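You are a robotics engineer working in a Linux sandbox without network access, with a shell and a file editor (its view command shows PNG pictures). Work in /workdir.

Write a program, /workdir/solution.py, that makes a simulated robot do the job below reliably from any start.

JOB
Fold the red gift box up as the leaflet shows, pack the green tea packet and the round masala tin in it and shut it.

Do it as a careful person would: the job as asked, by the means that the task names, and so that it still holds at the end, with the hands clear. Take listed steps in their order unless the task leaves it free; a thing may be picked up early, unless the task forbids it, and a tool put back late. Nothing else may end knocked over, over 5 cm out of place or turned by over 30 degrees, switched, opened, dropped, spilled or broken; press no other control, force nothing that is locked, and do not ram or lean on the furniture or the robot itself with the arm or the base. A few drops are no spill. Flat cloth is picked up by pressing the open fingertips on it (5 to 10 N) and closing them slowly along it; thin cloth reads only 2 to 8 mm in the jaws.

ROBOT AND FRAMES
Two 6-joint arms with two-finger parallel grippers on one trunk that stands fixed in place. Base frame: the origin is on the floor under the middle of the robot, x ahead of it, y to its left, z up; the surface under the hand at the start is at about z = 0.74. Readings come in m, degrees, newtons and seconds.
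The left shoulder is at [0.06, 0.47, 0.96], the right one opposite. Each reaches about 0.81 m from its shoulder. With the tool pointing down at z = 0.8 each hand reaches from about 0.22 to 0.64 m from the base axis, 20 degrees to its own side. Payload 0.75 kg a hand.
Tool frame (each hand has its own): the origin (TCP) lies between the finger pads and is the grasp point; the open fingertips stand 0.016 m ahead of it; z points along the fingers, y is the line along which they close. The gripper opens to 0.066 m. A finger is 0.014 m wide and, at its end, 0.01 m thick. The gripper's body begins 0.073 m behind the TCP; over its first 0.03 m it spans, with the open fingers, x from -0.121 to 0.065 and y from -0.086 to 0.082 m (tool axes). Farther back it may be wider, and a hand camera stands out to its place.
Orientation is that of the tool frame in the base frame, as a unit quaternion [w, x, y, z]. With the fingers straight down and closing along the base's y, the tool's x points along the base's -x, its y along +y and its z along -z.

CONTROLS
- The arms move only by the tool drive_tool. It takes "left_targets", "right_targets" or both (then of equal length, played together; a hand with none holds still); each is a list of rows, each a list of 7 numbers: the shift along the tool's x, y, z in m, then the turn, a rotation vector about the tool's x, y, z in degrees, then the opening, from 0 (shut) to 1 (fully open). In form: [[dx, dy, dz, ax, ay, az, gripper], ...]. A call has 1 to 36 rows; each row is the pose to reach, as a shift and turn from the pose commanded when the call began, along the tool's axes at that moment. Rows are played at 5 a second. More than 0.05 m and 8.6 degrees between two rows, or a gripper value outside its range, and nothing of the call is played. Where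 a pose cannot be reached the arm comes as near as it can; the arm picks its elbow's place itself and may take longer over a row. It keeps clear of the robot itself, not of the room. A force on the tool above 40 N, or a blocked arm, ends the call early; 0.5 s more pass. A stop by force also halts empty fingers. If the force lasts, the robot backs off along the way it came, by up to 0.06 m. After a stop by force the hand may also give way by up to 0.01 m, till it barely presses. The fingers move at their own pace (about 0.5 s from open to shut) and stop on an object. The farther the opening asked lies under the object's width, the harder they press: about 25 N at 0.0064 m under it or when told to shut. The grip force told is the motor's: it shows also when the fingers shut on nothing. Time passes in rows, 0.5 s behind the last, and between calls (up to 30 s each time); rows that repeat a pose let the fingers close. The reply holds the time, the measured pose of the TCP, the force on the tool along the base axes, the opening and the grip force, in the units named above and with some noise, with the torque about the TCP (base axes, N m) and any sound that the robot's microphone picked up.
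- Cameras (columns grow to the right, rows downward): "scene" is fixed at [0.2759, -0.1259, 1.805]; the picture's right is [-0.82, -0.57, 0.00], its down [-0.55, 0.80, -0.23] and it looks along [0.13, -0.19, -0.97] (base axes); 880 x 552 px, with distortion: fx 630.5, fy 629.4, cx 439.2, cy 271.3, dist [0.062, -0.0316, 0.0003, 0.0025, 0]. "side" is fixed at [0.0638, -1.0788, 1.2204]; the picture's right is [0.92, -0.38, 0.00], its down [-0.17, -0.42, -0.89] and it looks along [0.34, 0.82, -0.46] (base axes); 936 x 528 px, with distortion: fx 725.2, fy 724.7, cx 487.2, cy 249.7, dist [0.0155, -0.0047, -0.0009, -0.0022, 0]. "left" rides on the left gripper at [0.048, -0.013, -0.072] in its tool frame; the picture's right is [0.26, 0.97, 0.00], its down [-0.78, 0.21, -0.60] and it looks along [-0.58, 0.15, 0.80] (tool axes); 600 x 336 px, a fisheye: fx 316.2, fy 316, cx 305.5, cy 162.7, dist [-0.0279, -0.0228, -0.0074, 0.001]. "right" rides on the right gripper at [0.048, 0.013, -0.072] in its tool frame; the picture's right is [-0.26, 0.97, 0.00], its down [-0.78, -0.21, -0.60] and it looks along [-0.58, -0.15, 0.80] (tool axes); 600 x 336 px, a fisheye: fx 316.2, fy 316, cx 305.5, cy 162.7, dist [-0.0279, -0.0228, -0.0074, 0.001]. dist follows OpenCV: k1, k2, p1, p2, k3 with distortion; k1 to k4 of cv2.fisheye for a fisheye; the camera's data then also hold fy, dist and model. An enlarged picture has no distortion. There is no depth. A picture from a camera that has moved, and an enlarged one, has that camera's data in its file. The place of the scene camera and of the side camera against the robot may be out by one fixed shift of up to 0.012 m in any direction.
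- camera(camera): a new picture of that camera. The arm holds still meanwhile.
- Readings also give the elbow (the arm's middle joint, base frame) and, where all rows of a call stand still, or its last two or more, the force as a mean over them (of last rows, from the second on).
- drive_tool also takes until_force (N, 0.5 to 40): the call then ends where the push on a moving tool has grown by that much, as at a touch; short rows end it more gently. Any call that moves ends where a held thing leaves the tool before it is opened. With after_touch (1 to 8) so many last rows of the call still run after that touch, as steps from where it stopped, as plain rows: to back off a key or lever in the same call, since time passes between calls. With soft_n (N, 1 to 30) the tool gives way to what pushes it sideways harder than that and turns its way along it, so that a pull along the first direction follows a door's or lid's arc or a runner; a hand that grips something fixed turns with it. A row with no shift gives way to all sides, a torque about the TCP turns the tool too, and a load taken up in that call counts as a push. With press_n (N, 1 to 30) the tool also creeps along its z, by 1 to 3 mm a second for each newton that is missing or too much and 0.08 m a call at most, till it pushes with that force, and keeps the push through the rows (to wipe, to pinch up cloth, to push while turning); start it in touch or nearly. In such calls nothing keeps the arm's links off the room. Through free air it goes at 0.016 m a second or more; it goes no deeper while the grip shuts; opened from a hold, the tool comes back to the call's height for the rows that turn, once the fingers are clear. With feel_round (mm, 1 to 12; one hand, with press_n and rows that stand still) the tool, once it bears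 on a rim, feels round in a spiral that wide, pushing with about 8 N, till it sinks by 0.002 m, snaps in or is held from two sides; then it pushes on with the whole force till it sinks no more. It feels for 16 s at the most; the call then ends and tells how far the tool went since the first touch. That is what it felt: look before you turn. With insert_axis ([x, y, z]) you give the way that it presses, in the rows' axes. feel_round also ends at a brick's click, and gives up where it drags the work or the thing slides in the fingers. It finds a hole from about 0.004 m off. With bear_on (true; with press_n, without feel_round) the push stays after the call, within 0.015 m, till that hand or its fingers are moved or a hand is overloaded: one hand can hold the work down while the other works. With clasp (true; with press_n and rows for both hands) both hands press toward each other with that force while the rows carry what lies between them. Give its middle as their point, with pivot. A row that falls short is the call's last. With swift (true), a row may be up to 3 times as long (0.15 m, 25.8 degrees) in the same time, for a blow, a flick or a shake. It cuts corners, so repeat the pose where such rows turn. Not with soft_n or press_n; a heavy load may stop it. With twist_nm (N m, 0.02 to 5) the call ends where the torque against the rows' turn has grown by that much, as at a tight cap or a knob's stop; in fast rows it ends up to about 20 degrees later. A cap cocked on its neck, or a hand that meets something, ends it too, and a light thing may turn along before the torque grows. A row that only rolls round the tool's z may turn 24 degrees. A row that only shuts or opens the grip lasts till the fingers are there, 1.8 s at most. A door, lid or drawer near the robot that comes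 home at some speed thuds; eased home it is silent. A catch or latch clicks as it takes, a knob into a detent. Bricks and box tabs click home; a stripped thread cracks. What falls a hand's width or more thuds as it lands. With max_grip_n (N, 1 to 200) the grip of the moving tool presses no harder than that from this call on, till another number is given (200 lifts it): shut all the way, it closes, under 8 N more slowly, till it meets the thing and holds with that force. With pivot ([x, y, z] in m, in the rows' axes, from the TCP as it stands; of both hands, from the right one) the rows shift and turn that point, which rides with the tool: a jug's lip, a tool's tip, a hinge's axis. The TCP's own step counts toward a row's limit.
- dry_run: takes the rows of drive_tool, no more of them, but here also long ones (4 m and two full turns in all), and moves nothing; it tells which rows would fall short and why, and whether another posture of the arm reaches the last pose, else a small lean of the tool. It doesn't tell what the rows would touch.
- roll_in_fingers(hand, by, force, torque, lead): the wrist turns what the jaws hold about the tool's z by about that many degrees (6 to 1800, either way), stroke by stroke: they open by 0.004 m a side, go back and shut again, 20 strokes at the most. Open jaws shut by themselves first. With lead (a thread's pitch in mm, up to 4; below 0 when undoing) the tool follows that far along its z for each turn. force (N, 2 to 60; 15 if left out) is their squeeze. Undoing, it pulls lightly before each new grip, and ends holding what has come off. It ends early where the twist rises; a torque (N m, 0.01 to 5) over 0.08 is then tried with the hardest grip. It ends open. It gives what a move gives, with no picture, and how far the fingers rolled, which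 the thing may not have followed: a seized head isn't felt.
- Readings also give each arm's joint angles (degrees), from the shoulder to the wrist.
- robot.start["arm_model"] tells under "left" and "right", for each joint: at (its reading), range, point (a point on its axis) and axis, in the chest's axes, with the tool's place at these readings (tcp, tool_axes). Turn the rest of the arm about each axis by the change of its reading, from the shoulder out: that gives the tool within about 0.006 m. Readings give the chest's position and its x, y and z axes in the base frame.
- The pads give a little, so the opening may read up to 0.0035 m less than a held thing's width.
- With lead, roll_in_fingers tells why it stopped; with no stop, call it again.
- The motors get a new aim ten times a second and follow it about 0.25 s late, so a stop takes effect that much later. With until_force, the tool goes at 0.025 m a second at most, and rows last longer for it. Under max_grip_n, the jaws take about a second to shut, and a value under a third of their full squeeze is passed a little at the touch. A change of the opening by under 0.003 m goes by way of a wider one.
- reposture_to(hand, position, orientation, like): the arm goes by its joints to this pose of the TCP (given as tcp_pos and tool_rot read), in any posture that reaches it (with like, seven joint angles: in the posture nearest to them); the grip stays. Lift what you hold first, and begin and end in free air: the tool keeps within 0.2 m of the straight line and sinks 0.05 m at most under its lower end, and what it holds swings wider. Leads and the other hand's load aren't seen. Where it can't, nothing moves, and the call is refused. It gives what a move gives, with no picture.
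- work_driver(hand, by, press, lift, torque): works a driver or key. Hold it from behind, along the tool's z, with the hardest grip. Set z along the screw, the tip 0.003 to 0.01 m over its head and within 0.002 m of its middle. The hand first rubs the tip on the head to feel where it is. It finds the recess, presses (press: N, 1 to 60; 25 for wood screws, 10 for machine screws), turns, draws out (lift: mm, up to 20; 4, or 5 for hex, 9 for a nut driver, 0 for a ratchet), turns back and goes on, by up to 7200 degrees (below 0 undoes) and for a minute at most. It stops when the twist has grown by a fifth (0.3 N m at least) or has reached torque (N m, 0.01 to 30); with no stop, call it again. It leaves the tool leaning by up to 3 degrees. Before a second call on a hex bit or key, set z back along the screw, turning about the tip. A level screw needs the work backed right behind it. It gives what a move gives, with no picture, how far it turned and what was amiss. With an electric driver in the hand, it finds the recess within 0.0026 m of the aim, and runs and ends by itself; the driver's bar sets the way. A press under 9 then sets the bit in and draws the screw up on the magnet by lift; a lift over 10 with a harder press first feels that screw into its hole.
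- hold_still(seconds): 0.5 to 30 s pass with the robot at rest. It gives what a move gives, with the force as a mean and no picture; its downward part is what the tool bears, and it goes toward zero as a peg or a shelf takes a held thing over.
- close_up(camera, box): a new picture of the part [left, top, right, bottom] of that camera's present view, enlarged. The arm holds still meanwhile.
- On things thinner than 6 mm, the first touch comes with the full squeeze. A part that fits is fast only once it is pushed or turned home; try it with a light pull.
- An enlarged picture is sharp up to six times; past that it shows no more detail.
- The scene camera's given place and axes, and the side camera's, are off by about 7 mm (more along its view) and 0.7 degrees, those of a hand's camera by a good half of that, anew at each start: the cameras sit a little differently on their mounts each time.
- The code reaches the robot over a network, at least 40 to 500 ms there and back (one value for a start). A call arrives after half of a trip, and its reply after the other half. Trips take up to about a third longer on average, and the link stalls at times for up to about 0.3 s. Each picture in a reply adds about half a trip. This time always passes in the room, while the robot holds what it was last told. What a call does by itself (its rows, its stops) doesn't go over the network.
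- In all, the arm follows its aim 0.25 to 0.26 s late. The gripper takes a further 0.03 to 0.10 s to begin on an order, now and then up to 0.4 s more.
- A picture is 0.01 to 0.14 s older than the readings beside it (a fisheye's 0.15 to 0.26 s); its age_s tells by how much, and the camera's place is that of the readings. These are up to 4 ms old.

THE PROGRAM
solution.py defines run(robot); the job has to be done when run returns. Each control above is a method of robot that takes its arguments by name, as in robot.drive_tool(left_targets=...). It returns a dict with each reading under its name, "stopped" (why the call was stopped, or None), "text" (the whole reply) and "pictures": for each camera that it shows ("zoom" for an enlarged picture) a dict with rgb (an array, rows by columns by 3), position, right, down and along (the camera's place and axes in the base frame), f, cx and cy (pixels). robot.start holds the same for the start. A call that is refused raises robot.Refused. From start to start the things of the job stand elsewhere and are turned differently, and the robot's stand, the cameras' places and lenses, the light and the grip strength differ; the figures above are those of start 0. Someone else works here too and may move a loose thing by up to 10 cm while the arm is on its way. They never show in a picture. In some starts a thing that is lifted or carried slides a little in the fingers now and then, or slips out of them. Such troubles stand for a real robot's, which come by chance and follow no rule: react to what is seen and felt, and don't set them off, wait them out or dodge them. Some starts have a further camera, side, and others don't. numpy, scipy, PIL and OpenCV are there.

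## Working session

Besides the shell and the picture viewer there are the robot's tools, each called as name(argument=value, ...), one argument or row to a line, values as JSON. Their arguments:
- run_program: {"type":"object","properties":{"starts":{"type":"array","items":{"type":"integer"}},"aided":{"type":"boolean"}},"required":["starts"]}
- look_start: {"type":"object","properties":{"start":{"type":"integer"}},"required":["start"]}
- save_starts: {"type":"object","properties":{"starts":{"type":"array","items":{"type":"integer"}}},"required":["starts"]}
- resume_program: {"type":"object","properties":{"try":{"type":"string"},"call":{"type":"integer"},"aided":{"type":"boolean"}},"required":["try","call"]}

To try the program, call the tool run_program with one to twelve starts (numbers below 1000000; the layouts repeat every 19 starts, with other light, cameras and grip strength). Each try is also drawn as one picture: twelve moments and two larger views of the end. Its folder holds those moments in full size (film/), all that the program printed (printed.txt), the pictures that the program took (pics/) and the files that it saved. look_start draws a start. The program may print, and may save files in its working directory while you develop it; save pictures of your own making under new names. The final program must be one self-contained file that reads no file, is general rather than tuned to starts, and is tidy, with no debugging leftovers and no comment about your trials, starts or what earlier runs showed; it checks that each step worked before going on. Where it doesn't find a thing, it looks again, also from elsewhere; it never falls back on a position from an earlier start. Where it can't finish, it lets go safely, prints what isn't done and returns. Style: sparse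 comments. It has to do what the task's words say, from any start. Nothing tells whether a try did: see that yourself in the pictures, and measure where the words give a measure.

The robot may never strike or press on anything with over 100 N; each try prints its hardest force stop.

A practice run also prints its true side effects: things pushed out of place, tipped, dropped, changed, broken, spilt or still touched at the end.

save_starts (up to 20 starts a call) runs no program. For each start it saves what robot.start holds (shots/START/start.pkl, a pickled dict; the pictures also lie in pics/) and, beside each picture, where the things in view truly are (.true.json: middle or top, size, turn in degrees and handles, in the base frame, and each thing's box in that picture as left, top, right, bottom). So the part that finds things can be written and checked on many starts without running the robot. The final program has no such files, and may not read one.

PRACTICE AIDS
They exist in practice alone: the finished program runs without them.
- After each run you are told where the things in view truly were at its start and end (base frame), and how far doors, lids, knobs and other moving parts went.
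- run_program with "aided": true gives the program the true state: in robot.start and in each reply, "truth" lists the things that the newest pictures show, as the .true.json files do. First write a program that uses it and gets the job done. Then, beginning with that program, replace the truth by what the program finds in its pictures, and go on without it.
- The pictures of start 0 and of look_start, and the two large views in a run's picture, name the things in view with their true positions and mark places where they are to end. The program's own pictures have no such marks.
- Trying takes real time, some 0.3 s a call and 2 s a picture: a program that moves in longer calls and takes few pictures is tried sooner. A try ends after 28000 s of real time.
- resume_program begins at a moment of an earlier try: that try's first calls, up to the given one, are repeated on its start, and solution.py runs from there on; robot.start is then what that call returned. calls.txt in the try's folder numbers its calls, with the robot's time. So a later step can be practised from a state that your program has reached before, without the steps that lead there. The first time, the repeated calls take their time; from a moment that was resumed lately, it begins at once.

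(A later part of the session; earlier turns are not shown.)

```bash
cd /workdir; cat src/d_paths.py src/z_dev.py; cat e62.py; cat mk.sh lg.sh
```

```text
# Waypoints are (place in mm, orientation, opening in mm, push in N) in the box's frame. s = 1 is its right side.

def raised(point, mm):
    return (point[0] + mm * Z, *point[1:3], 0)


def backed(point, mm):
    return (point[0] - mm * point[1][:, 2], *point[1:3], 0)


def opened(point, *openings):
    return [(*point[:2], g, point[3]) for g in openings]


def pushed(point, *pushes):
    return [(*point[:3], n) for n in pushes]


class Flap:
    """A flat flap to raise: one fingertip pins the card behind its crease, the other hooks its edge, and the tool leans."""

    def __init__(self, hinge, out, length, tool_x, lean=46):
        self.hinge, self.out, self.length, self.lean = V(*hinge, 2), out, length, lean
        self.axis, self.R = np.cross(out, Z), aimed(-Z, tool_x)

    def pose(self, inset, lean, width, push=0, up=0, grip=None):
        S = rot(self.axis, lean)
        return (self.hinge - self.out * (inset + 10) + S @ self.out * (width / 2 + 10) + up * Z, S @ self.R, width if grip is None else grip, push)

    def path(self):
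        return [self.pose(5, 0, 66, up=45), self.pose(5, 0, 66), self.pose(5, self.lean + 5, 48)]


def front_flaps():
    return [Flap((x, -56), -Y, 57.5, sign * X) for x in (40, -40) for sign in (1, -1)]


def ear_flaps(s):
    return [Flap((s * 83.3, 79), s * X, 52, sign * Y) for sign in (-1, 1)]


def inner_flap(s):
    return Flap((s * 148.7, 0), s * X, 56.6, Y, 42)


def on_front(x, sign, angle, opening=0, push=0, tool=None, r=35, off=0):
    """A pinch on the front wall, r from its crease; the tool may stand at another angle than the wall."""
    z = -V(0, -cosd(tool or angle), sind(tool or angle))
    return (V(x, -56, 1) + r * V(0, -cosd(angle), sind(angle)) + off * np.cross(X, z), aimed(z, sign * X), opening, push)


def front_wall_path(x, sign, angle):
    """The wall is bent well past upright, since it springs back."""
    tool = max(62, angle)
    p, R, _, _ = on_front(x, sign, angle, tool=tool, r=46)
    p, across = p + 11 * R[:, 2], np.cross(X, R[:, 2]) * min((tool - angle) / 4, 6)
    entry = (p + across, R, 36, 0)
    last, skewed = on_front(x, sign, 137, 7, 3, off=2.5), on_front(x, sign, 148, 7, 4, 139, off=2.5)
    return {"enter": [backed(entry, 45), entry],
            "shut": opened((p, R, 0, 0), 24, 12, 0, 0, 0),
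            "bend": [on_front(x, sign, a, 0, 2) for a in np.arange(tool, 138, 5)] + [last, skewed, skewed, skewed],
            "ease": pushed(last, 1) + [on_front(x, sign, a, 0, 1) for a in range(132, 86, -5)],
            "leave": opened(on_front(x, sign, 86), 0, 10, 25, 36, 36) + [on_front(x, sign, 86, 36, r=85)]}


def on_back_ear(s, wall, ear, opening=0, push=0):
    t = V(0, cosd(wall), sind(wall))
    e = cosd(ear) * s * X + sind(ear) * np.cross(X, t)
    return (V(s * 83.3, 56, 1) + 33 * t + 29 * e, aimed(-cosd(30) * e - sind(30) * t, -t), opening, push)


def back_wall_path(s, wall, ear):
    turns = V(0, 15, 30, 60, 80, 95, 115, 134, 142, 146)
    ears = V(56, 52, 45, 25, 5, -5, -12, -20, -26, -28)
    if wall < 20:
        R = on_back_ear(s, 0, 56)[1]
        p, across = V(s * (83.3 + 40 * cosd(ear)), 95, 1 + 40 * sind(ear)) + 10 * R[:, 2], V(-s * sind(56), 0, cosd(56))
        entry = (p + 5 * across, R, 28, 0)
        shut = [(p + off * across, R, g, n) for off, g, n in ((2, 20, 0), (1, 12, 0), (1, 0, 0), (2, 0, 0), (3, 0, 0))]
        shut += pushed(on_back_ear(s, 0, 56), 2, 2) + opened(on_back_ear(s, 0, 56), 6, 6, 0, 0, 0)
    else:
        entry = on_back_ear(s, wall, ear, 30)
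        shut = opened(entry, 20, 10, 0, 0, 0)
    free = on_back_ear(s, 86, 0)
    return {"enter": [backed(entry, 42), entry],
            "shut": shut,
            "bend": [on_back_ear(s, w, e, 0, 1 if w < 140 else 4) for w, e in zip(turns, ears) if w > wall + 5],
            "ease": [on_back_ear(s, w, e) for w, e in ((134, -20), (115, -12), (95, -5))] + [free],
            "leave": opened(free, 20, 36, 36) + [backed(opened(free, 36)[0], 50)]}


def back_ear_path(s):
    t, z = V(0, cosd(84), sind(84)), -V(s * sind(54) * cosd(15), -sind(54) * sind(15), cosd(54))
    R = aimed(z, -Z)
    tips = V((-7, -10, 0), (-7, 10, 0), (7, -10, 0), (7, 10, 0)) @ R.T

    def behind(ear, height, r=42):
        e, n = cosd(ear) * s * X + sind(ear) * np.cross(X, t), sind(ear) * s * X - cosd(ear) * np.cross(X, t)
        return (V(s * 83.3, 56, 1) + r * e + height * t + n * (1 - (tips @ n).min()), R, 0, 0)

    sweep = ((0, 17, 40), (20, 17, 40), (38, 18, 40), (55, 18, 40), (72, 19, 40), (90, 19, 40), (115, 18, 41), (137, 16, 43), (144, 15, 44))
    return {"enter": [backed(behind(-18, 20), 45), behind(-18, 16)],
            "bend": [behind(*w) for w in sweep],
            "ease": [behind(*w) for w in ((120, 14), (100, 12), (85, 11), (60, 11))],
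            "leave": [backed(behind(60, 11), 70)]}


def front_ear_path(s, start=-4):
    def pinch(ear, wall=85, opening=0):
        t = V(0, -cosd(wall), sind(wall))
        e = cosd(ear) * s * X + sind(ear) * np.cross(t, X)
        return (V(s * 83.3, -56, 1) + 38 * e + 30 * t, aimed(-t, e), opening, 0)

    entry = pinch(start, 86, 30)
    return {"enter": [backed(entry, 42), entry],
            "shut": opened(entry, 15, 0, 0, 0),
            "bend": [pinch(a) for a in np.linspace(start, 152, 11)[1:]],
            "ease": [pinch(130), pinch(110), pinch(95, 86), pinch(88, 88), pinch(88, 88)],
            "leave": opened(pinch(88, 88), 8, 16, 24, 24) + [backed(pinch(88, 88, 24), 42)]}


def by_side(s, x, z, lean=0, opening=0, push=0, y=-12):
    w = V(-s * sind(lean), 0, -cosd(lean))
    return (V(s * x, y, z), aimed(w, Y), opening, push * w)


def raise_side_path(s, outer, bend):
    """Shut fingers push the side's free edge up, then break the crease of its rim."""
    def at_edge(outer, bend):
        a = outer + bend
        x, z = V(86, 1) + sum(r * V(cosd(b), sind(b)) for r, b in ((57.9, outer), (4.8, outer + 0.28 * bend), (1, a - 90), (56.6 - 12 * (a > 90), a)))
        return by_side(s, x + 10, max(z - 12 * (a <= 90), 3))

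    def corner(x, z, lean=35):
        return by_side(s, x + 10 * cosd(lean), z - 10 * sind(lean), lean)

    x = abs(at_edge(outer, bend)[0][0])
    crease = ((132, 20), (128, 25), (121, 35), (111, 43), (99, 48), (87, 50), (86, 58), (85, 66), (82, 71), (79, 69))
    return {"enter": [by_side(s, x + 10, 45), by_side(s, x + 10, 11)],
            "raise": [by_side(s, x + 8, 3), by_side(s, x, 3), by_side(s, x - 3, 3)]
            + [at_edge(*w) for w in ((5, 30), (10, 34), (20, 38), (32, 40), (48, 42), (62, 42), (75, 42))],
            "ease": [at_edge(60, 38), at_edge(40, 34), corner(175, 70, 15), corner(165, 30), corner(150, 18)],
            "crease": [corner(*w) for w in crease] + [by_side(s, 86.5, 62.5, 35, push=6), by_side(s, 84.5, 61.5, 20, push=10)] + [by_side(s, 83, 60, push=14)] * 2,
            "leave": [by_side(s, 85, 66), by_side(s, 100, 90, 10), by_side(s, 115, 97, 10, 30), by_side(s, 141, 85, 28, 66)]}


def roll_side_path(s):
    """One finger rolls the inner wall over while the other backs the outer wall; then both squeeze."""
    def inner(x, z, lean, opening=66):
        return by_side(s, x + opening / 2 * cosd(lean), z - opening / 2 * sind(lean), lean, opening)

    def between(x, z, lean, outer=88.5):
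        return inner(x, z, lean, (outer - x) / cosd(lean))

    over = ((62, 66, 28, 102), (58, 65, 28, 93), (52, 63, 28), (48, 50, 14), (50, 35, 0), (53, 22, 0, 88), (58, 14, 0, 88), (64, 11, 0, 87), (68, 11, 0, 87))
    return {"enter": [inner(112, 100, 28)],
            "roll": [inner(110, 80, 28), inner(102, 68, 28), inner(82, 69, 28), inner(62, 67, 28)] + [between(*w) for w in over],
            "squeeze": [by_side(s, 83.6 - max(g - 7, 0) / 2, 11, 0, g) for g in (14, 10, 6, 0, 0, 0, 0, 0)],
            "leave": opened(by_side(s, 83.6, 12), 12, 24, 24) + [by_side(s, 83.6, 82, 0, 24)]}


def press_side_path(s):
    top = by_side(s, 83.6, 60, y=-5)
    return {"enter": [raised(top, 24), raised(top, 6)],
            "press": pushed(top, 0, 0, 6, 6, 12, 12, 18, 18, 24, 24, 24),
            "leave": [*pushed(top, 12, 0), raised(top, 30)]}


def pin_path(s):
    """Open fingertips press the flat side wall on the board."""
    z = V(-s * sind(40), 0, -cosd(40))
    point = (V(s * 115, 0, 6.5), aimed(z, -Z), 66, 0)
    return {"enter": [raised(backed(point, 40), 20), raised(point, 8)],
            "hold": pushed(point, 0, 0, 7, 14, 14),
            "leave": [point, raised(point, 15), raised(backed(point, 50), 30)]}


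def clamp_path(s, tilt=50):
    """The fingers pinch the front wall from the side and press it on the board."""
    point = (V(s * 27, -57, 41), aimed(V(-s * sind(tilt), 0, -cosd(tilt)), -Z), 30, 0)
    return {"enter": [raised(point, 45), point],
            "hold": opened(point, 15, 0, 0, 0, 0) + [(*point[:2], 0, n) for n in (5, 10, 10)],
            "leave": opened(point, 0, 15, 30, 30) + [raised(point, 45)]}


def flat_handles(back):
    """Shut fingertips press the flat blank, with the tool leaning back toward its shoulder."""
    back = unit(back * (1, 1, 0))
    return [(V(x, y, 2 + 7 * sind(lean)), aimed(-back * sind(lean) - Z * cosd(lean), back), 0, 0)
            for lean in (20, 38) for x, y in ((115, 0), (-115, 0), (175, 0), (-175, 0), (0, 170), (0, -20))]


def wall_handles(angle):
    S = rot(X, 90 - angle)
    return [(V(s * 28, -56, 1) + S @ V(0, 0, 37), S @ aimed(V(-s * sind(tilt), 0, -cosd(tilt)), sign * X), 30, 0)
            for tilt in (0, 28) for s in (1, -1) for sign in (1, -1)]


def handle_path(handle):
    if handle[2] == 0:
        return {"enter": [raised(handle, 45), raised(handle, 7)], "hold": pushed(handle, 0, 6, 12, 12), "leave": [*pushed(handle, 5, 0), raised(handle, 40)]}
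    return {"enter": [raised(handle, 50), handle], "hold": opened(handle, 15, 0, 0, 0, 0), "leave": opened(handle, 0, 15, 30, 30) + [raised(handle, 50)]}


def lid_offset(angles, height):
    """How far the open lid lies behind the back crease at this height."""
    back = angles["back"]
    return 58 * cosd(back) + (height - 58) * cosd(back + angles.get("lid", 0))


def wing_path(s, offset=0):
    z = V(-s * sind(60), 0, -cosd(60))

    def sweep(wing, brace=None):
        y = 56 + offset
        c = V(s * (81.2 + 38 * cosd(wing)), y - 38 * sind(wing), 112) + V(s * sind(wing), cosd(wing), 0) * (1 + 5 * abs(cosd(wing)))
        opening = 50 if brace is None else y + brace - c[1] - 5
        return (c + (5 + opening / 2) * Y, aimed(z, -Z), opening, 0)

    return {"enter": [backed(sweep(-20), 40), sweep(-20)],
            "bend": [sweep(w) for w in range(0, 111, 11)] + [sweep(122, 10), sweep(135, 4), sweep(146, 1), sweep(158, 1), sweep(158, 1)],
            "ease": [sweep(135, 4), sweep(110), sweep(90), sweep(75)],
            "leave": [backed(sweep(75), 50)]}


def upright(angle):
    return V(0, cosd(angle), sind(angle))


def tuck_crease(back, lid):
    return V(0, 56, 1) + 58 * upright(back) + 109 * upright(back + lid)


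def tuck_path(sign, back=90, lid=0, start=0):
    def pinch(tuck, opening=0, push=0):
        t = upright(back + lid + tuck)
        return (tuck_crease(back, lid) + 30 * t, aimed(-t, sign * X), opening, -push * upright(back + lid))

    rest = pinch(48, 26)
    return {"enter": [backed(pinch(start, 30), 45), pinch(start, 30)],
            "shut": opened(pinch(start), 15, 0, 0, 0) + [pinch(start, 0, 4)],
            "bend": [pinch(a, 0, 4) for a in np.linspace(start, 88, 10)[1:]],
            "ease": [pinch(a, 0, 2) for a in (78, 68, 58, 48)],
            "leave": opened(rest, 8, 20, 26) + [backed(rest, 45)]}


def shut_path(sign, back=90, lid=0, tuck=47):
    """One finger lies on the lid and the other keeps the tuck bent, till the tuck is inside the front wall."""
    def fold(tuck, r, gap):
        a = back + lid
        c, m = tuck_crease(back, lid), upright(a + 90)
        finger = c + r * upright(a + tuck) + upright(a + tuck - 90)
        opening = (finger - c) @ m + 1 + gap
        return (finger - m * opening / 2, aimed(-upright(a), sign * X), opening, 0)

    def carry(turn, lean, opening, r):
        a = max(90 + turn, back + lid)
        c = tuck_crease(back, a - back) - r * upright(a) + upright(a - 90)
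        return (c + upright(a - lean + 90) * opening / 2, aimed(-upright(a - lean), sign * X), opening, 0)

    down = ((0, 0, 31, 10), (10, 7, 31, 14), (20, 14, 31, 18), (26, 15, 27.5, 21), (32, 16, 24, 24), (38, 17, 24, 25), (48, 19, 24, 26), (58, 21, 24, 27), (70, 23, 24, 28))
    flat = ((72, 38, 28, 27), (74, 56, 42, 26), (76, 76, 62, 25), (83, 83, 62, 25), (90, 90, 62, 25))
    end = carry(*flat[-1])
    return {"enter": [backed(fold(tuck, 40, 12), 35), backed(fold(tuck, 40, 12), 5)],
            "fold": [fold(a, r, gap) for a, r, gap in ((60, 37, 12), (75, 34, 12), (90, 32, 12), (100, 31, 10)) if a > tuck],
            "carry": [carry(*w) for w in down],
            "press": [carry(*w) for w in flat] + pushed(end, 5, 5),
            "leave": [end, raised(end, 60)]}


def pick_path(name, turn, lean):
    """In the thing's frame. The tool's x points along turn and its body leans the other way."""
    ahead = V(cosd(turn), sind(turn), 0)
    point = (ahead * (-16 if name == TEA else 0) + (3 + 7 * sind(lean)) * Z, aimed(ahead * sind(lean) - Z * cosd(lean), ahead), 66, 0)
    return {"enter": [raised(point, 60), raised(point, 20), point], "leave": [raised(point, 20), raised(point, 80)]}


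def rake_path(extent, length, lean):
    """In a frame whose x points away from the arm: the fingers go down beyond a thing and draw it nearer."""
    R = aimed(X * sind(lean) - Z * cosd(lean), X)
    start, end, free = ((V(extent + x, 0, 4 + 7 * sind(lean)), R, 24, 0) for x in (28, 12 - length, 26 - length))
    return {"enter": [raised(start, 50), start], "pull": [end], "leave": [free, raised(free, 50)]}


LEAN = {TIN: 20, TEA: 12}


def berth(name, s):
    """Where a thing is set down in the box when the tin goes to side s: its middle and yaw."""
    return V(-23 * s, 4, 90) if name == TEA else V(14 * s, 16, 0)


def pack_path(name, middle):
    lean, opening = LEAN[name], 59 if name == TEA else 63
    point = (V(middle[0], middle[1] - 16 * (name == TEA), 6 + 7 * sind(lean)), aimed(Y * sind(lean) - Z * cosd(lean), Y), opening, 0)
    return {"enter": [raised(point, 85), raised(point, 20), point], "leave": [raised(point, 20), raised(point, 85)]}


def nudge_path(s, x, y):
    """Shut fingers push the tin from x to side s of the box."""
    R = aimed(Y * sind(LEAN[TIN]) - Z * cosd(LEAN[TIN]), Y)
    start, end, free = ((V(s * (u - 38), y, 10), R, 0, 0) for u in (s * x - 9, 42, 34))
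    return {"enter": [raised(start, 75), start], "push": [end, end], "leave": [free, raised(free, 75)]}


def key_poses(path):
    """A thinned list of a path's waypoints that still bounds it."""
    legs = list(path.values()) if isinstance(path, dict) else [path]
    keys = legs[0][:1]
    for point, last in ((point, point is leg[-1]) for leg in legs for point in leg):
        apart, turned = (6, 2) if last else (28, 9)
        if all(np.linalg.norm(point[0] - k[0]) > apart or np.trace(point[1] @ k[1].T) < 1 + 2 * cosd(turned) for k in keys):
            keys.append(point)
    return keys


import time, pickle, traceback, os
np.set_printoptions(precision=3,suppress=True,linewidth=200)
LOG=open('log.txt','a')
def note(*a): print(*a,file=LOG,flush=True)
TN={'front':'front wall','back':'back wall','lid':'lid','tuck':'tuck flap'}
for _s,_w in ((1,'right'),(-1,'left')):
    for _k,_v in (('front ear','front ear'),('back ear','back ear'),('wing','lid wing'),('outer','outer wall'),('rim','wall top'),('inner','inner wall')): TN[_k,_s]=_w+' '+_v
def short(n): return n[0] if isinstance(n,str) else ''.join(w[0] for w in n[0].split())+'+-'[n[1]<0]
class Spy:
    def __init__(s,robot):
        s._r=robot; s.start=robot.start; s.Refused=robot.Refused; s.n=0; s.T={}; s.clock=0; s.upd(robot.start); s.trace=open('trace.txt','a')
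    def upd(s,r):
        s.clock=r.get('clock',s.clock)
        for t in r.get('truth') or []: s.T[t['name'].replace('red gift box','').strip()]=dict(t,n=s.n)
    def angles(s,since=-1): return {k:s.T[v]['now'] for k,v in TN.items() if v in s.T and s.T[v]['n']>=since}
    def told(s,since=-1): return ' '.join('%s%.0f'%(short(k),a) for k,a in s.angles(since).items() if abs(a)>1.5)
    def __getattr__(s,k):
        f=getattr(s._r,k)
        def g(**a):
            try: r=f(**a)
            except s.Refused as e: note('  REFUSED',s.n,k,str(e)[:150]); raise
            s.n+=1; s.upd(r)
            if r.get('stopped'): note('  STOP',s.n,r['stopped'][:110])
            for m in re.findall(r'heard:.*|.*out of reach.*',r['text']): note('  TEXT',s.n,m[:170])
            if k in('drive_tool','hold_still'):
                h='left' if 'left_targets' in a else 'right'; b=s.T.get('',{})
                print(s.n,'%.0f'%s.clock,h[0] if k=='drive_tool' else '.',len(a.get(h+'_targets',[])),'F',*np.round(r[h+'_ft_force']).astype(int),'w%.1f/%.0f'%(r[h+'_grip_width']*1000,r[h+'_grip_force']),s.told(s.n),*([b['centre'][:2],b['yaw'],'tilt%d'%b['tilt'] if b['tilt'] else ''] if b.get('n')==s.n else []),file=s.trace,flush=True)
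            return r
        return g
    def at(s,n=''): t=s.T[n]; return V(*t['centre'][:2],t['yaw'])
def dump(name,obj): pickle.dump(obj,open(name+'.pkl','wb'))
def pack_view(v): return dict(pic={**v.picture,'rgb':cv2.imencode('.png',v.picture['rgb'])[1]},eye=v.eye,R=v.R,slack=v.slack,free=cv2.imencode('.png',v.free.astype(np.uint8))[1],grey=v.grey)
AID=True; STOP_AFTER=99; MAXFAIL=3
class Halt(BaseException): pass
_holds=Fit.holds; _find=find_thing; DEV=None
def holds(fit,least=60):
    ok=_holds(fit,least); d=DEV
    if d.mode:
        f,n=(c.sum() for c in fit.score()); d.count='%d/%d%s'%(f,n,'' if ok else ' NOHOLD')
        if not ok and not AID: note('  ',d.mode,d.robot.n,d.count)
        return ok or AID
    return ok
Fit.holds=holds
def find_thing(view,name,near,span,height=0):
    at,score=_find(view,name,near,span,height); d=DEV; e=''
    if name in d.robot.T and d.frame:
        t=d.true(name); e=np.round((at-t)*(1000,1000,1),1); e[2]=(e[2]+90)%180-90 if name==TEA else 0
    note('   thing',d.robot.n,name[6:9],span,height,'score %.2f'%score,'err',e)
    if span<100: dump('thing%04d'%d.robot.n+('z' if view.slack[0]>1 else ''),dict(view=pack_view(view),name=name,near=near,span=span,height=height,true=d.true(name) if len(e) else None))
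    return at,score
class Dev(Job):
    mode=None; frame=None; index=0; fails=0
    def true(s,n=''):
        a,b=s.frame; t=s.robot.at(n); return V(*(b[:2]+(rot(Z,b[2]-a[2])@V(*(t-a)[:2],0))[:2]),t[2]+b[2]-a[2])
    def calibrate(s,hand):
        super().calibrate(hand)
        if '' in s.robot.T: s.frame=(s.robot.at(),s.eyes.places[-1].copy())
        note(' calib',hand,len(s.eyes.sightings),s.calibrated,np.degrees(s.arm[hand].offset).round(1),(s.eyes.fix[hand][:3]*1000).round(1))
    def views(s,*a,**k):
        s.since=s.robot.n+2; v=super().views(*a,**k); R=s.robot
        dump('look%04d'%R.n,dict(mode=s.mode,views=[pack_view(x) for x in v],at=s.at,angles=dict(s.angles),unsure=s.unsure,true=s.true() if s.frame else None,tangles=R.angles(),fresh=list(R.angles(s.since)),step=s.index)); return v
    def look(s,*a,**k):
        s.mode='look'
        try: return super().look(*a,**k)
        finally: s.mode=None
    def glance(s,*a):
        s.mode='glance'
        try: return super().glance(*a)
        finally: s.mode=None
    def believe(s,fit):
        R=s.robot
        if s.mode and s.frame:
            t=s.true(); e=np.r_[to_local(t,place(fit.at)[0])[0,:2],turn_between(t[2],fit.at[2])]; fresh=R.angles(s.since)
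            bad={k:fit.angles.get(k,0)-a for k,a in fresh.items() if abs(fit.angles.get(k,0)-a)>3}
            fix=AID and (np.hypot(*e[:2])>3.5 or abs(e[2])>1.5 or any(abs(x)>7 for k,x in bad.items() if k[0] not in('rim','inner')) or any(abs(bad.get(('rim',u),0)+bad.get(('inner',u),0))>9 for u in(1,-1)))
            note('  ',s.mode,R.n,'t%.0f'%R.clock,s.count,'e',*e.round(1),*['%s%+.0f'%(short(k),x) for k,x in bad.items()],'FIXED' if fix else '',('| '+R.told()) if s.mode=='look' else '')
            if fix:
                if np.hypot(*e[:2])>3.5 or abs(e[2])>1.5: fit.at=V(*t[:2],fit.at[2]-e[2])
                fit.angles.update({k:a for k,a in fresh.items() if k in fit.angles or abs(a)>3})
        elif s.mode: note('  ',s.mode,R.n,'t%.0f'%R.clock,s.count,fit.at,*['%s%.0f'%(short(k),a) for k,a in fit.angles.items() if abs(a)>1.5 and s.mode=='look'])
        super().believe(fit)
    def slide(s,grips,way):
        note('  slide',s.robot.n,*['%s %s %d'%(h,g[0][0].round(),g[1]) for h,g in grips.items()],way[0],way[-1]); super().slide(grips,way)
        note('  slid off by',np.round((s.at-way[-1])*(1000,1000,1),1))
    def parts(s): return dict(job=s,body=s.body,eyes=s.eyes,room=s.room,**s.arm)
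    def save(s):
        skip=('robot','body','eyes','room','arm','arms','reply','scene')
        dump('state%04d'%s.robot.n,dict({k:{a:b for a,b in o.__dict__.items() if a not in skip} for k,o in s.parts().items()},n=s.robot.n,T=s.robot.T))
    def achieve(s,step,*args,**k):
        s.index=[i for i,x in enumerate(s.steps()) if x[1]==step and tuple(x[2:])==args][0]
        if s.index>STOP_AFTER: raise Halt
        def logged(*a):
            s.save(); note('STEP',s.index,step.__name__,*a,'call',s.robot.n,'t%.0f'%s.robot.clock)
            try: return step(*a)
            except (Trouble,s.robot.Refused) as e:
                note('  TROUBLE',s.robot.n,e,[f.name for f in traceback.extract_tb(e.__traceback__)][1:6]); s.fails+=1
                if s.fails>MAXFAIL: raise Halt
                raise
        return super().achieve(logged,*args,**k)
def dev_run(robot,states=None):
    global DEV
    robot=Spy(robot)
    if 'pictures' in robot.start and len(robot.start['pictures'])>2: dump('start',robot.start); DEV=d=Dev(robot)
    else:
        f=states if isinstance(states,str) else min(states,key=lambda f:np.abs(pickle.load(open('/workdir/runs/'+f+'.pkl','rb'))['right']['told'][0]-Arm(robot.start,'right').told[0]).sum())
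        S=pickle.load(open('/workdir/runs/'+f+'.pkl','rb')); now=robot.start; robot.start=pickle.load(open('/workdir/runs/'+f.split('/')[0]+'/start.pkl','rb')); dump('start',robot.start)
        DEV=d=Dev(robot)
        for k,o in d.parts().items(): o.__dict__.update(S[k])
        d.fails=0; robot.n=S['n']; robot.T=S['T']; robot.upd(now); d.body.take(now); note('RESUMED',f)
    try: d.work(d.index)
    except Halt: note('HALT')
    except Exception: note(traceback.format_exc())
    note('END',robot.n,'t%.0f'%robot.clock,robot.told())
def warm(robot):
    """Fresh start with the calibration of an earlier run of the same start."""
    global DEV
    import glob
    robot=Spy(robot); dump('start',robot.start)
    f=[f for f in sorted(glob.glob('/workdir/calib/*.pkl')) if np.abs(np.array(pickle.load(open(f,'rb'))['key'])-robot.start['pictures']['scene']['position']).max()<1e-4][0]
    S=pickle.load(open(f,'rb')); DEV=d=Dev(robot); note('WARM',f)
    d.eyes.__dict__.update(S['eyes']); d.room.board=S['room']['board']; d.calibrated=S['job']['calibrated']; d.frame=S['job'].get('frame')
    for h,arm in d.arm.items(): arm.offset=S[h]['offset']; arm.sync(); d.body.repose(h,arm.aim)
    d.park('left'); d.park('right'); d.find_blank()
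    return d
exec(open('/workdir/e61.py').read().split('def trial')[0])
def trial(d,flap,N,lim,roll,spring):
    length=flap.length; inset=6.5; arm=d.arm['right']; L=-2.3; push=N+4; Tt=0.1
    def pose(*a,**k):
        p,R,g,n=flap.pose(*a,**k); return p+7*sind(abs(roll))*Z,R@rot(Y,roll),g,n
    d.at=d.true(); d.go('right',[pose(inset,L,66,up=6)],0.02,200); d.body.settle('right',tries=2)
    d.go('right',[pose(inset,L,66,n,up) for n,up in ((0,2),(push/3,0.5),(push-8,0),(push-8,0))],0.004)
    for k in range(10):
        T=st(d,flap)['T']
        if k and T<Tt and arm.force[2]>N-3: break
        L+=0.25*(T>Tt or k==0); push=min(push+0.7*(N-arm.force[2])*(k>0),34); d.go('right',[pose(inset,L,66,push)])
    s0=st(d,flap); g=length+inset-10
    d.go('right',[pose(inset,L,66,push,0,g)]*2,limit=lim); s=st(d,flap)
    out=['lim%d r%d s%d| L%.2f N%.0f T%.1f>%.1f uA%.1f>%.1f uB%.1f zB%.1f w%.1f/%.0f |'%(lim,roll,spring,L,s0['N'],s0['T'],s['T'],s0['uA'],s['uA'],s['uB'],s['zB']-7*sind(abs(roll)),s['w'],s['g'])]
    if spring: g=s['w']-spring
    d.body.move(turn=6,limit=200 if spring else None,right=d.world([pose(inset,9.5,66,push-2,0,g)])); s=st(d,flap)
    out.append('%.1f:%.1f,%.1f/%.0f,%.0f,%.0f'%(s['a'],s['zB']-7*sind(abs(roll))-s['a'],s['w'],s['g'],s['N'],s['Fo']))
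    note(*out,'OK' if s['a']>6 else 'FAIL')
    d.go('right',[pose(inset,9,66,5,0,g),pose(inset,9,66,2),pose(inset,3,66,0,10)],limit=200)
def run(robot):
    try:
        d=warm(robot); flap,=d.reach('right',Flap.path,[(f,) for f in front_flaps()])
        sg=1
        for rep in range(3):
            for v in ((22,6,0,0),(24,14,0,0),(24,12,0,3.5),(24,14,12,0),(22,7,12,0)):
                try: trial(d,flap,*v)
                except Trouble as e: note('   TROUBLE',v,e); d.hands_off()
        d.go('right',flap.path()[:1])
    except Exception: note(traceback.format_exc())
    note('END')
cat src/[a-y]_*.py src/z_dev.py $1 > solution.py
R=$(ls -d runs/* | tail -1); date; cut -c1-${1:-170} $R/log.txt; tail -n 8 $R/printed.txt
```

```bash
cd /workdir; cat e61.py; for s in 4 16; do cut -c1-260 runs/072_start$s/log.txt | grep -v glance; done; ls runs | tail -8
```

```text
def st(d,flap):
    arm=d.arm['right']; p,R=arm.pose(); o,B=place(d.at); p=(p-o)@B*1000; R=B.T@R
    z=-R[:,2]; lean=np.degrees(np.arctan2(-(z@flap.out),z[2])); w=arm.width*1000; u=(p-flap.hinge)@flap.out; F=arm.force@B
    return dict(lean=lean,uA=u-w/2,uB=u+w/2,zB=p[2]+w/2*sind(lean),w=w,g=d.body.reply['right_grip_force'],T=arm.torque@B@flap.axis,N=F[2],Fo=F@flap.out,a=d.robot.angles().get('front'))
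def trial(d,flap,N,lim,Tt,steps):
    length=flap.length; inset=6.5; arm=d.arm['right']; L=-2.3; push=N+4
    d.at=d.true(); d.go('right',[flap.pose(inset,L,66,up=6)],0.02,200); d.body.settle('right',tries=2)
    d.go('right',[flap.pose(inset,L,66,n,up) for n,up in ((0,2),(push/3,0.5),(push-8,0),(push-8,0))],0.004)
    for k in range(10):
        T=st(d,flap)['T']
        if k and T<Tt and arm.force[2]>N-3: break
        L+=0.25*(T>Tt or k==0); push=min(push+0.7*(N-arm.force[2])*(k>0),36); d.go('right',[flap.pose(inset,L,66,push)])
    s0=st(d,flap); g=length+inset-8
    d.go('right',[flap.pose(inset,L,66,push,0,g)]*3,limit=lim); s=st(d,flap)
    out=['N%d lim%d st%d| L%.2f N%.0f T%.1f>%.1f uA%.1f>%.1f uB%.1f zB%.1f w%.1f/%.0f |'%(N,lim,len(steps),L,s0['N'],s0['T'],s['T'],s0['uA'],s['uA'],s['uB'],s['zB'],s['w'],s['g'])]
    for lean in steps:
        d.body.move(turn=5,right=d.world([flap.pose(inset,lean,66,push-3,0,g)])); s=st(d,flap)
        out.append('%.1f:%.1f,%.1f/%.0f,%.0f,%.0f'%(s['a'],s['zB']-s['a'],s['w'],s['g'],s['N'],s['Fo']))
        if s['zB']-s['a']>2.5: break
    note(*out,'OK' if s['a']>6 else 'FAIL')
    d.go('right',[flap.pose(inset,max(lean,3),66,5,0,g),flap.pose(inset,max(lean,3),66,5),flap.pose(inset,3,66,0,10)],limit=200)
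def run(robot):
    try:
        d=warm(robot); flap,=d.reach('right',Flap.path,[(f,) for f in front_flaps()])
        for steps in ((0.5,2.5,4.5,6.5,8.5),(8.5,)):
            for v in ((22,7,0.1),(22,10,0.1),(26,14,0.0),(28,18,-0.1),(22,10,0.45),(22,10,-0.5)):
                try: trial(d,flap,*v,steps)
                except Trouble as e: note('   TROUBLE',v,e); d.hands_off()
        d.go('right',flap.path()[:1])
    except Exception: note(traceback.format_exc())
    note('END')
WARM /workdir/calib/4.pkl
N22 lim7 st5| L-1.80 N19 T-0.2>-0.0 uA-6.4>-5.8 uB58.1 zB1.1 w63.9/6 | 1.6:0.7,63.8/6,15,4 3.6:1.0,63.6/6,17,3 5.7:1.3,63.6/5,14,4 7.6:1.4,63.7/4,15,3 0.2:10.2,57.4/0,15,3 FAIL
N22 lim10 st5| L-1.55 N20 T0.0>-0.3 uA-6.4>-5.5 uB58.3 zB1.0 w63.8/8 | 1.6:0.8,63.6/10,18,4 3.5:0.9,63.3/10,17,2 4.4:2.2,63.2/9,16,4 0.7:7.2,55.6/0,16,2 FAIL
N26 lim14 st5| L-1.30 N24 T-0.3>-0.4 uA-5.2>-4.1 uB57.5 zB1.2 w61.6/13 | 1.9:0.4,61.5/12,21,2 4.0:0.4,61.8/12,20,4 6.6:0.3,61.4/13,20,4 8.2:0.3,61.3/13,19,4 10.2:0.2,60.8/12,20,4 OK
N28 lim18 st5| L-0.80 N28 T-1.1>-0.9 uA-6.7>-6.2 uB56.8 zB1.3 w63.0/16 | 1.4:0.8,63.0/15,24,2 3.9:0.7,63.0/16,22,5 5.3:0.6,62.9/16,23,4 7.5:0.8,62.4/15,22,4 9.2:0.9,62.1/16,21,4 OK
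N22 lim10 st5| L-1.80 N21 T0.3>0.1 uA-6.4>-4.5 uB58.0 zB1.0 w62.5/8 | 1.8:1.0,62.3/10,17,4 3.6:0.8,62.2/10,17,4 5.7:0.9,62.1/9,16,3 7.5:1.1,62.0/8,16,5 0.2:9.6,55.1/0,17,3 FAIL
N22 lim10 st5| L-1.30 N21 T-0.5>-0.7 uA-7.0>-6.5 uB57.0 zB1.0 w63.5/9 | 1.7:0.9,63.7/8,17,2 3.4:0.9,63.4/8,16,3 5.5:1.0,63.2/8,18,2 0.5:7.8,58.6/0,18,4 FAIL
N22 lim7 st1| L-1.05 N21 T-0.5>-0.4 uA-7.3>-6.9 uB57.8 zB0.9 w64.7/6 | 9.9:1.1,64.0/4,18,2 OK
N22 lim10 st1| L-1.30 N20 T-0.3>-0.4 uA-6.6>-6.1 uB57.2 zB0.8 w63.3/9 | 0.5:9.3,55.5/0,16,3 FAIL
N26 lim14 st1| L-1.30 N24 T-0.1>-0.4 uA-6.8>-6.1 uB56.8 zB0.9 w62.9/12 | 9.5:1.1,62.1/12,20,3 OK
N28 lim18 st1| L-1.30 N26 T-0.1>-0.5 uA-7.5>-6.4 uB57.5 zB0.9 w63.9/16 | 0.3:10.2,59.8/0,20,3 FAIL
N22 lim10 st1| L-2.05 N21 T0.2>0.1 uA-5.8>-4.2 uB58.1 zB0.9 w62.3/8 | 0.2:10.2,55.7/0,12,2 FAIL
N22 lim10 st1| L-0.80 N22 T-0.7>-0.8 uA-6.1>-5.6 uB56.6 zB1.3 w62.2/9 | 0.6:9.3,55.6/0,17,2 FAIL
END
071_start15
071_start16
071_start4
072_start15
072_start4
073_start10
073_start15
073_start4cut: runs/072_start16/log.txt: No such file or directory
```

```bash
cd /workdir; cat e7.py | head -70; for s in 4 10 15; do cut -c1-200 runs/073_start$s/log.txt | grep -v glance; done; cut -c1-260 runs/072_start15/log.txt | grep -v glance
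```

```text
def run(robot):
    b=Body(robot); c,B=boxframe(robot.start); a=b.arm['right']
    a.offset=np.radians([-0.1,-0.4,0.2,1.2,-0.7,-2.3])
    O=np.zeros(3)
    def look(tag,s=0.08):
        r=zoom(robot,'side',c+B@[.045,-.08,.03],s); note(tag,angles(r)); return r
    def sh(tag): note(tag,'t',b.reply['clock'],'e',np.round((a.pose()[0]-a.goal()[0])*1000,1),'F',a.force,'T',b.reply['right_wrist_torque'],'w %.1f %.0fN'%(a.width*1000,a.squeeze),angles(b.reply))
    look('0')
    L=57.5
    def stage(phi0,phi1,N,P):
        c,B=boxframe(b.reply)
        o=c+B@[.045,-.056+.0025,.002]; u=-B[:,1]; ax=np.cross(u,Z)
        d=min(5,(66-L*np.cos(np.radians(phi0)))/2)
        def at(lam,w,N,g=None,up=0):
            S=rot(ax,lam)
            return (o+(-u*(d+10)+S@u*(w/2+10)+up*Z)/1000,frame(S@-Z,S@u*sg),(w if g is None else g)/1000,-N*Z)
        sg=np.sign((rot(Z,90)@DOWN)[:,1]@u)
        lam=-2.5 if phi0<3 else 2
        b.move(right=[at(lam,66,0,up=50),at(lam,66,0,up=15)],step=0.02,limit=200)
        b.move(right=[at(lam,66,0,up=1),at(lam,66,N/3),at(lam,66,N),at(lam,66,N)],step=0.004); sh('down')
        if phi0<3:
            while lam<1 and np.dot(b.reply['right_wrist_torque'],ax)>0.55:
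                lam+=0.2; b.move(right=[at(lam,66,N)])
        if phi0<3: d=3
        w=L*np.cos(np.radians(phi0))+d+(2 if phi0<3 else 0)
        b.move(right=[at(lam,w,N,w-8)]*5,limit=P); sh('closed')
        w=a.width*1000+1
        E=lambda f: np.array([d+10+L*np.cos(np.radians(f)),L*np.sin(np.radians(f))-1])
        s=E(phi0)@[-np.sin(np.radians(lam)),np.cos(np.radians(lam))]
        rows=[]
        for f in np.linspace(phi0,phi1,int((phi1-phi0)/5)+2)[1:]:
            e=E(f); n=np.linalg.norm(e); lam=np.degrees(np.arctan2(e[1],e[0])-np.arcsin(s/n)); w=np.sqrt(n*n-s*s)-10
            rows.append(at(lam,w,N*.8,max(w-10,0)))
        b.move(right=rows); sh('lean %.0f w %.0f'%(lam,w)); look('top')
        b.move(right=[at(lam,w,5),at(lam,(w+66)/2,5),at(lam,66,5),at(lam,66,0,up=5),at(lam,66,0,up=10)],limit=200); sh('open')
        p,R=a.goal(); b.move(right=[(p-0.04*R[:,2],R)],step=0.01); sh('away')
        return thing(b.reply,'red gift box front wall')['now']
    f=stage(0,25,24,8)
    if f<3: return
    f=stage(f,55,15,8)
    f=stage(f,90,15,8)
    look('end')
WARM /workdir/calib/4.pkl
lim6 r0 s0| L-1.55 N21 T-0.2>-0.2 uA-6.4>-5.6 uB58.3 zB0.9 w63.9/4 | 0.5:9.8,53.6/0,19,4 FAIL
  STOP 32 stopped in row 2 (right hand): the force on the tool passed its limit at 40 N (the readings are from after the
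   TROUBLE (24, 14, 0, 0) a hand was stopped
lim12 r0 s3| L-1.30 N22 T-0.1>-0.2 uA-6.1>-4.9 uB57.7 zB1.0 w62.6/10 | 0.3:11.2,58.6/0,20,3 FAIL
lim14 r12 s0| L-1.05 N23 T0.0>-0.4 uA-6.9>-5.7 uB56.8 zB1.0 w62.5/12 | 10.2:0.6,62.1/11,19,3 OK
lim7 r12 s0| L-1.05 N21 T0.1>-0.4 uA-6.8>-6.0 uB57.9 zB0.8 w63.9/9 | 0.4:9.6,55.0/0,17,3 FAIL
lim6 r0 s0| L-1.30 N21 T-0.3>-0.6 uA-8.2>-7.9 uB56.5 zB0.9 w64.4/6 | 0.2:10.7,55.0/0,18,2 FAIL
lim14 r0 s0| L-1.30 N21 T-0.1>-0.5 uA-7.8>-7.2 uB57.5 zB1.0 w64.7/12 | 1.0:9.5,53.3/0,17,3 FAIL
lim12 r0 s3| L-1.55 N22 T-0.2>-0.2 uA-7.1>-6.0 uB56.8 zB0.9 w62.8/10 | 0.3:10.7,58.3/0,18,4 FAIL
lim14 r12 s0| L-1.30 N22 T-0.1>-0.6 uA-4.1>-2.5 uB58.3 zB0.8 w60.8/12 | 0.0:10.2,56.3/0,19,3 FAIL
lim7 r12 s0| L-1.05 N22 T-0.3>-0.5 uA-7.1>-6.5 uB57.8 zB0.8 w64.3/7 | 10.5:0.8,63.7/4,17,4 OK
lim6 r0 s0| L-1.05 N22 T-0.4>-0.7 uA-6.9>-6.3 uB57.4 zB0.9 w63.7/4 | 0.6:10.0,54.6/0,19,1 FAIL
lim14 r0 s0| L-1.55 N22 T-0.2>-0.4 uA-6.8>-5.9 uB57.0 zB1.1 w62.9/11 | 11.4:0.5,62.5/12,19,4 OK
lim12 r0 s3| L-1.80 N22 T-0.1>-0.1 uA-6.6>-6.0 uB57.2 zB0.9 w63.2/10 | 0.3:11.4,59.5/0,17,3 FAIL
lim14 r12 s0| L-1.30 N24 T0.0>-0.2 uA-6.9>-5.4 uB57.8 zB0.7 w63.2/12 | 10.6:0.4,62.6/12,18,3 OK
lim7 r12 s0| L-1.30 N21 T0.0>-0.2 uA-6.6>-6.0 uB58.0 zB0.7 w64.0/4 | 11.0:0.6,63.5/9,17,3 OK
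END
WARM /workdir/calib/10.pkl
lim6 r0 s0| L-1.30 N20 T-0.2>-0.5 uA-5.7>-5.8 uB58.0 zB0.4 w63.8/6 | 0.8:9.4,53.7/0,15,5 FAIL
lim14 r0 s0| L-1.55 N24 T-0.2>-0.4 uA-7.0>-6.6 uB58.0 zB0.4 w64.6/12 | 0.3:9.6,53.3/0,20,4 FAIL
lim12 r0 s3| L-1.05 N24 T-0.6>-0.6 uA-7.2>-7.0 uB58.0 zB0.4 w65.0/12 | 1.2:9.7,60.5/0,18,7 FAIL
lim14 r12 s0| L-1.05 N23 T-0.2>-0.9 uA-5.4>-4.1 uB58.4 zB-0.0 w62.5/12 | 11.7:-1.1,58.4/11,16,5 OK
lim7 r12 s0| L-0.55 N22 T-0.3>-0.7 uA-7.3>-6.9 uB57.6 zB0.3 w64.5/7 | 1.0:8.7,54.1/0,17,1 FAIL
lim6 r0 s0| L-1.55 N20 T0.1>0.2 uA-6.3>-5.6 uB58.6 zB0.2 w64.2/5 | 11.9:-0.2,63.9/6,16,5 OK
lim14 r0 s0| L-1.30 N21 T-0.3>-0.4 uA-7.4>-7.2 uB57.7 zB0.5 w64.9/12 | 0.8:10.1,57.2/0,16,4 FAIL
lim12 r0 s3| L-1.05 N24 T-0.7>-0.7 uA-7.0>-6.6 uB58.2 zB0.5 w64.8/11 | 0.8:10.1,59.8/0,18,7 FAIL
lim14 r12 s0| L-0.80 N23 T-0.7>-0.8 uA-6.9>-7.0 uB57.6 zB0.1 w64.6/12 | 0.8:9.1,55.4/0,20,3 FAIL
lim7 r12 s0| L0.20 N20 T0.0>-0.1 uA-7.0>-6.6 uB57.3 zB1.8 w63.9/4 | 0.0:9.3,53.1/0,16,0 FAIL
lim6 r0 s0| L-1.55 N21 T-0.1>-0.3 uA-5.4>-4.7 uB59.5 zB0.4 w64.2/4 | 0.3:10.0,53.4/0,16,4 FAIL
lim14 r0 s0| L-1.30 N22 T-0.2>-0.3 uA-6.6>-5.3 uB57.7 zB0.4 w63.0/13 | 1.0:8.7,53.8/0,19,3 FAIL
lim12 r0 s3| L-1.30 N22 T-0.4>-0.2 uA-6.5>-6.1 uB58.1 zB0.4 w64.2/11 | 0.8:10.6,59.6/0,19,5 FAIL
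lim14 r12 s0| L-0.80 N22 T-0.6>-0.8 uA-5.7>-5.1 uB58.6 zB0.1 w63.7/14 | 11.9:-0.8,61.8/13,20,5 OK
lim7 r12 s0| L-0.80 N21 T-0.3>-0.8 uA-6.4>-5.9 uB58.7 zB0.0 w64.6/6 | 0.6:9.2,54.6/0,17,2 FAIL
END
WARM /workdir/calib/15.pkl
lim6 r0 s0| L-1.30 N22 T-0.5>-0.7 uA-7.2>-7.0 uB57.6 zB0.1 w64.6/5 | 0.4:8.7,52.5/0,21,4 FAIL
lim14 r0 s0| L-0.55 N25 T-0.9>-0.6 uA-6.8>-6.8 uB56.7 zB0.2 w63.5/12 | 11.0:-0.1,62.9/15,20,13 OK
lim12 r0 s3| L-1.30 N23 T0.1>-0.4 uA-6.1>-5.2 uB58.5 zB0.1 w63.7/12 | 0.1:10.6,58.2/0,20,14 FAIL
lim14 r12 s0| L-1.30 N24 T-0.4>-0.2 uA-6.7>-6.0 uB57.5 zB-0.2 w63.5/12 | 0.3:8.9,54.2/0,18,9 FAIL
lim7 r12 s0| L-1.05 N21 T-0.8>-0.8 uA-6.6>-6.7 uB57.8 zB0.2 w64.5/6 | 0.1:9.4,54.6/0,18,1 FAIL
lim6 r0 s0| L-1.80 N22 T-0.1>-0.1 uA-6.5>-6.0 uB58.1 zB0.2 w64.1/5 | 0.3:9.5,56.1/1,21,3 FAIL
lim14 r0 s0| L-1.05 N24 T-0.8>-0.4 uA-6.8>-6.1 uB57.4 zB-0.0 w63.5/15 | 0.2:9.0,52.8/0,21,8 FAIL
lim12 r0 s3| L-1.80 N21 T-0.7>-0.2 uA-4.2>-3.2 uB58.7 zB0.3 w61.9/12 | 0.3:10.3,57.3/0,16,12 FAIL
lim14 r12 s0| L0.20 N23 T-0.2>-0.2 uA-6.5>-3.7 uB52.3 zB1.3 w56.0/7 | 0.1:9.2,52.8/0,17,10 FAIL
lim7 r12 s0| L-1.55 N20 T-0.0>-0.1 uA-6.4>-5.6 uB57.9 zB-0.3 w63.5/5 | 11.2:-0.5,62.8/8,16,10 OK
lim6 r0 s0| L0.20 N21 T0.1>-0.2 uA-7.9>-8.0 uB56.2 zB1.9 w64.2/4 | 0.5:9.8,56.6/0,16,10 FAIL
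  STOP 154 stopped in row 2 (right hand): the force on the tool passed its limit at 40 N (the readings are from after the
   TROUBLE (24, 14, 0, 0) a hand was stopped
lim12 r0 s3| L-1.30 N24 T-0.5>-0.8 uA-6.2>-6.0 uB57.5 zB0.3 w63.5/12 | 0.0:10.6,58.2/0,18,12 FAIL
lim14 r12 s0| L-1.30 N23 T0.1>-0.2 uA-8.1>-5.7 uB56.6 zB-0.2 w62.3/13 | 0.0:9.4,53.6/0,20,7 FAIL
lim7 r12 s0| L-1.30 N21 T0.1>-0.3 uA-6.6>-6.1 uB58.2 zB-0.3 w64.3/7 | 11.3:-0.3,63.4/4,17,11 OK
END
WARM /workdir/calib/15.pkl
N22 lim7 st5| L-1.05 N22 T-0.8>-0.4 uA-5.8>-6.0 uB57.5 zB0.2 w63.5/9 | 1.6:0.2,63.5/9,18,9 3.9:0.2,63.2/8,17,12 5.7:0.5,63.2/8,16,12 7.9:0.5,63.1/8,16,12 0.0:8.9,56.2/0,19,7 FAIL
N22 lim10 st5| L-1.05 N21 T-0.4>-0.8 uA-7.3>-7.2 uB57.1 zB0.2 w64.3/9 | 1.6:0.1,64.2/9,18,10 3.9:0.1,64.4/8,17,10 5.8:0.1,64.3/8,16,11 7.9:0.4,63.7/9,14,6 0.1:8.3,55.3/0,18,6 FAIL
N26 lim14 st5| L-1.05 N24 T-0.6>-0.9 uA-5.7>-5.5 uB57.6 zB0.0 w63.1/11 | 1.9:-0.0,63.1/12,22,11 4.2:-0.2,63.0/15,22,13 6.3:0.1,62.9/15,20,13 8.1:0.1,62.8/14,20,15 10.0:0.0,62.6/14,19,15 OK
N28 lim18 st5| L-1.80 N26 T-0.4>-0.3 uA-5.7>-4.2 uB57.4 zB0.2 w61.6/17 | 2.5:-0.1,61.5/17,22,12 4.8:-0.1,61.5/16,20,14 5.5:1.1,59.7/11,20,15 0.5:6.7,55.2/0,20,12 FAIL
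N22 lim10 st5| L-1.05 N20 T-0.2>-0.2 uA-5.7>-5.4 uB57.5 zB0.2 w62.9/9 | 1.9:-0.4,62.8/9,18,9 3.9:-0.3,62.9/8,15,10 6.2:-0.2,62.9/8,16,10 7.9:0.0,62.2/9,14,12 10.1:-0.1,62.2/9,15,11 OK
N22 lim10 st5| L-0.80 N22 T-0.8>-0.6 uA-6.4>-6.6 uB57.4 zB0.4 w64.0/8 | 1.3:0.4,64.0/9,18,12 3.3:0.5,63.7/9,18,12 0.9:4.1,58.6/0,18,9 FAIL
N22 lim7 st1| L-1.80 N20 T-0.4>-0.2 uA-5.3>-4.9 uB58.2 zB0.2 w63.1/7 | 10.8:-0.2,61.6/8,16,11 OK
N22 lim10 st1| L-1.30 N22 T-0.4>-0.7 uA-5.6>-5.5 uB57.8 zB0.2 w63.3/8 | 0.0:9.1,56.8/0,17,5 FAIL
  STOP 131 stopped in row 1 (right hand): the force on the tool passed its limit at 40 N (the readings are from after the
   TROUBLE (26, 14, 0.0) a hand was stopped
N28 lim18 st1| L-1.30 N26 T-0.9>-0.6 uA-7.5>-7.2 uB56.8 zB0.2 w64.0/16 | 0.7:8.8,58.4/0,21,13 FAIL
N22 lim10 st1| L-1.30 N21 T0.3>-0.3 uA-5.7>-5.0 uB57.7 zB0.2 w62.7/8 | 10.4:-0.0,61.1/9,17,10 OK
N22 lim10 st1| L-1.55 N21 T-0.8>-0.8 uA-6.4>-6.4 uB57.4 zB0.4 w63.8/9 | 0.3:9.1,55.5/0,16,4 FAIL
END
```

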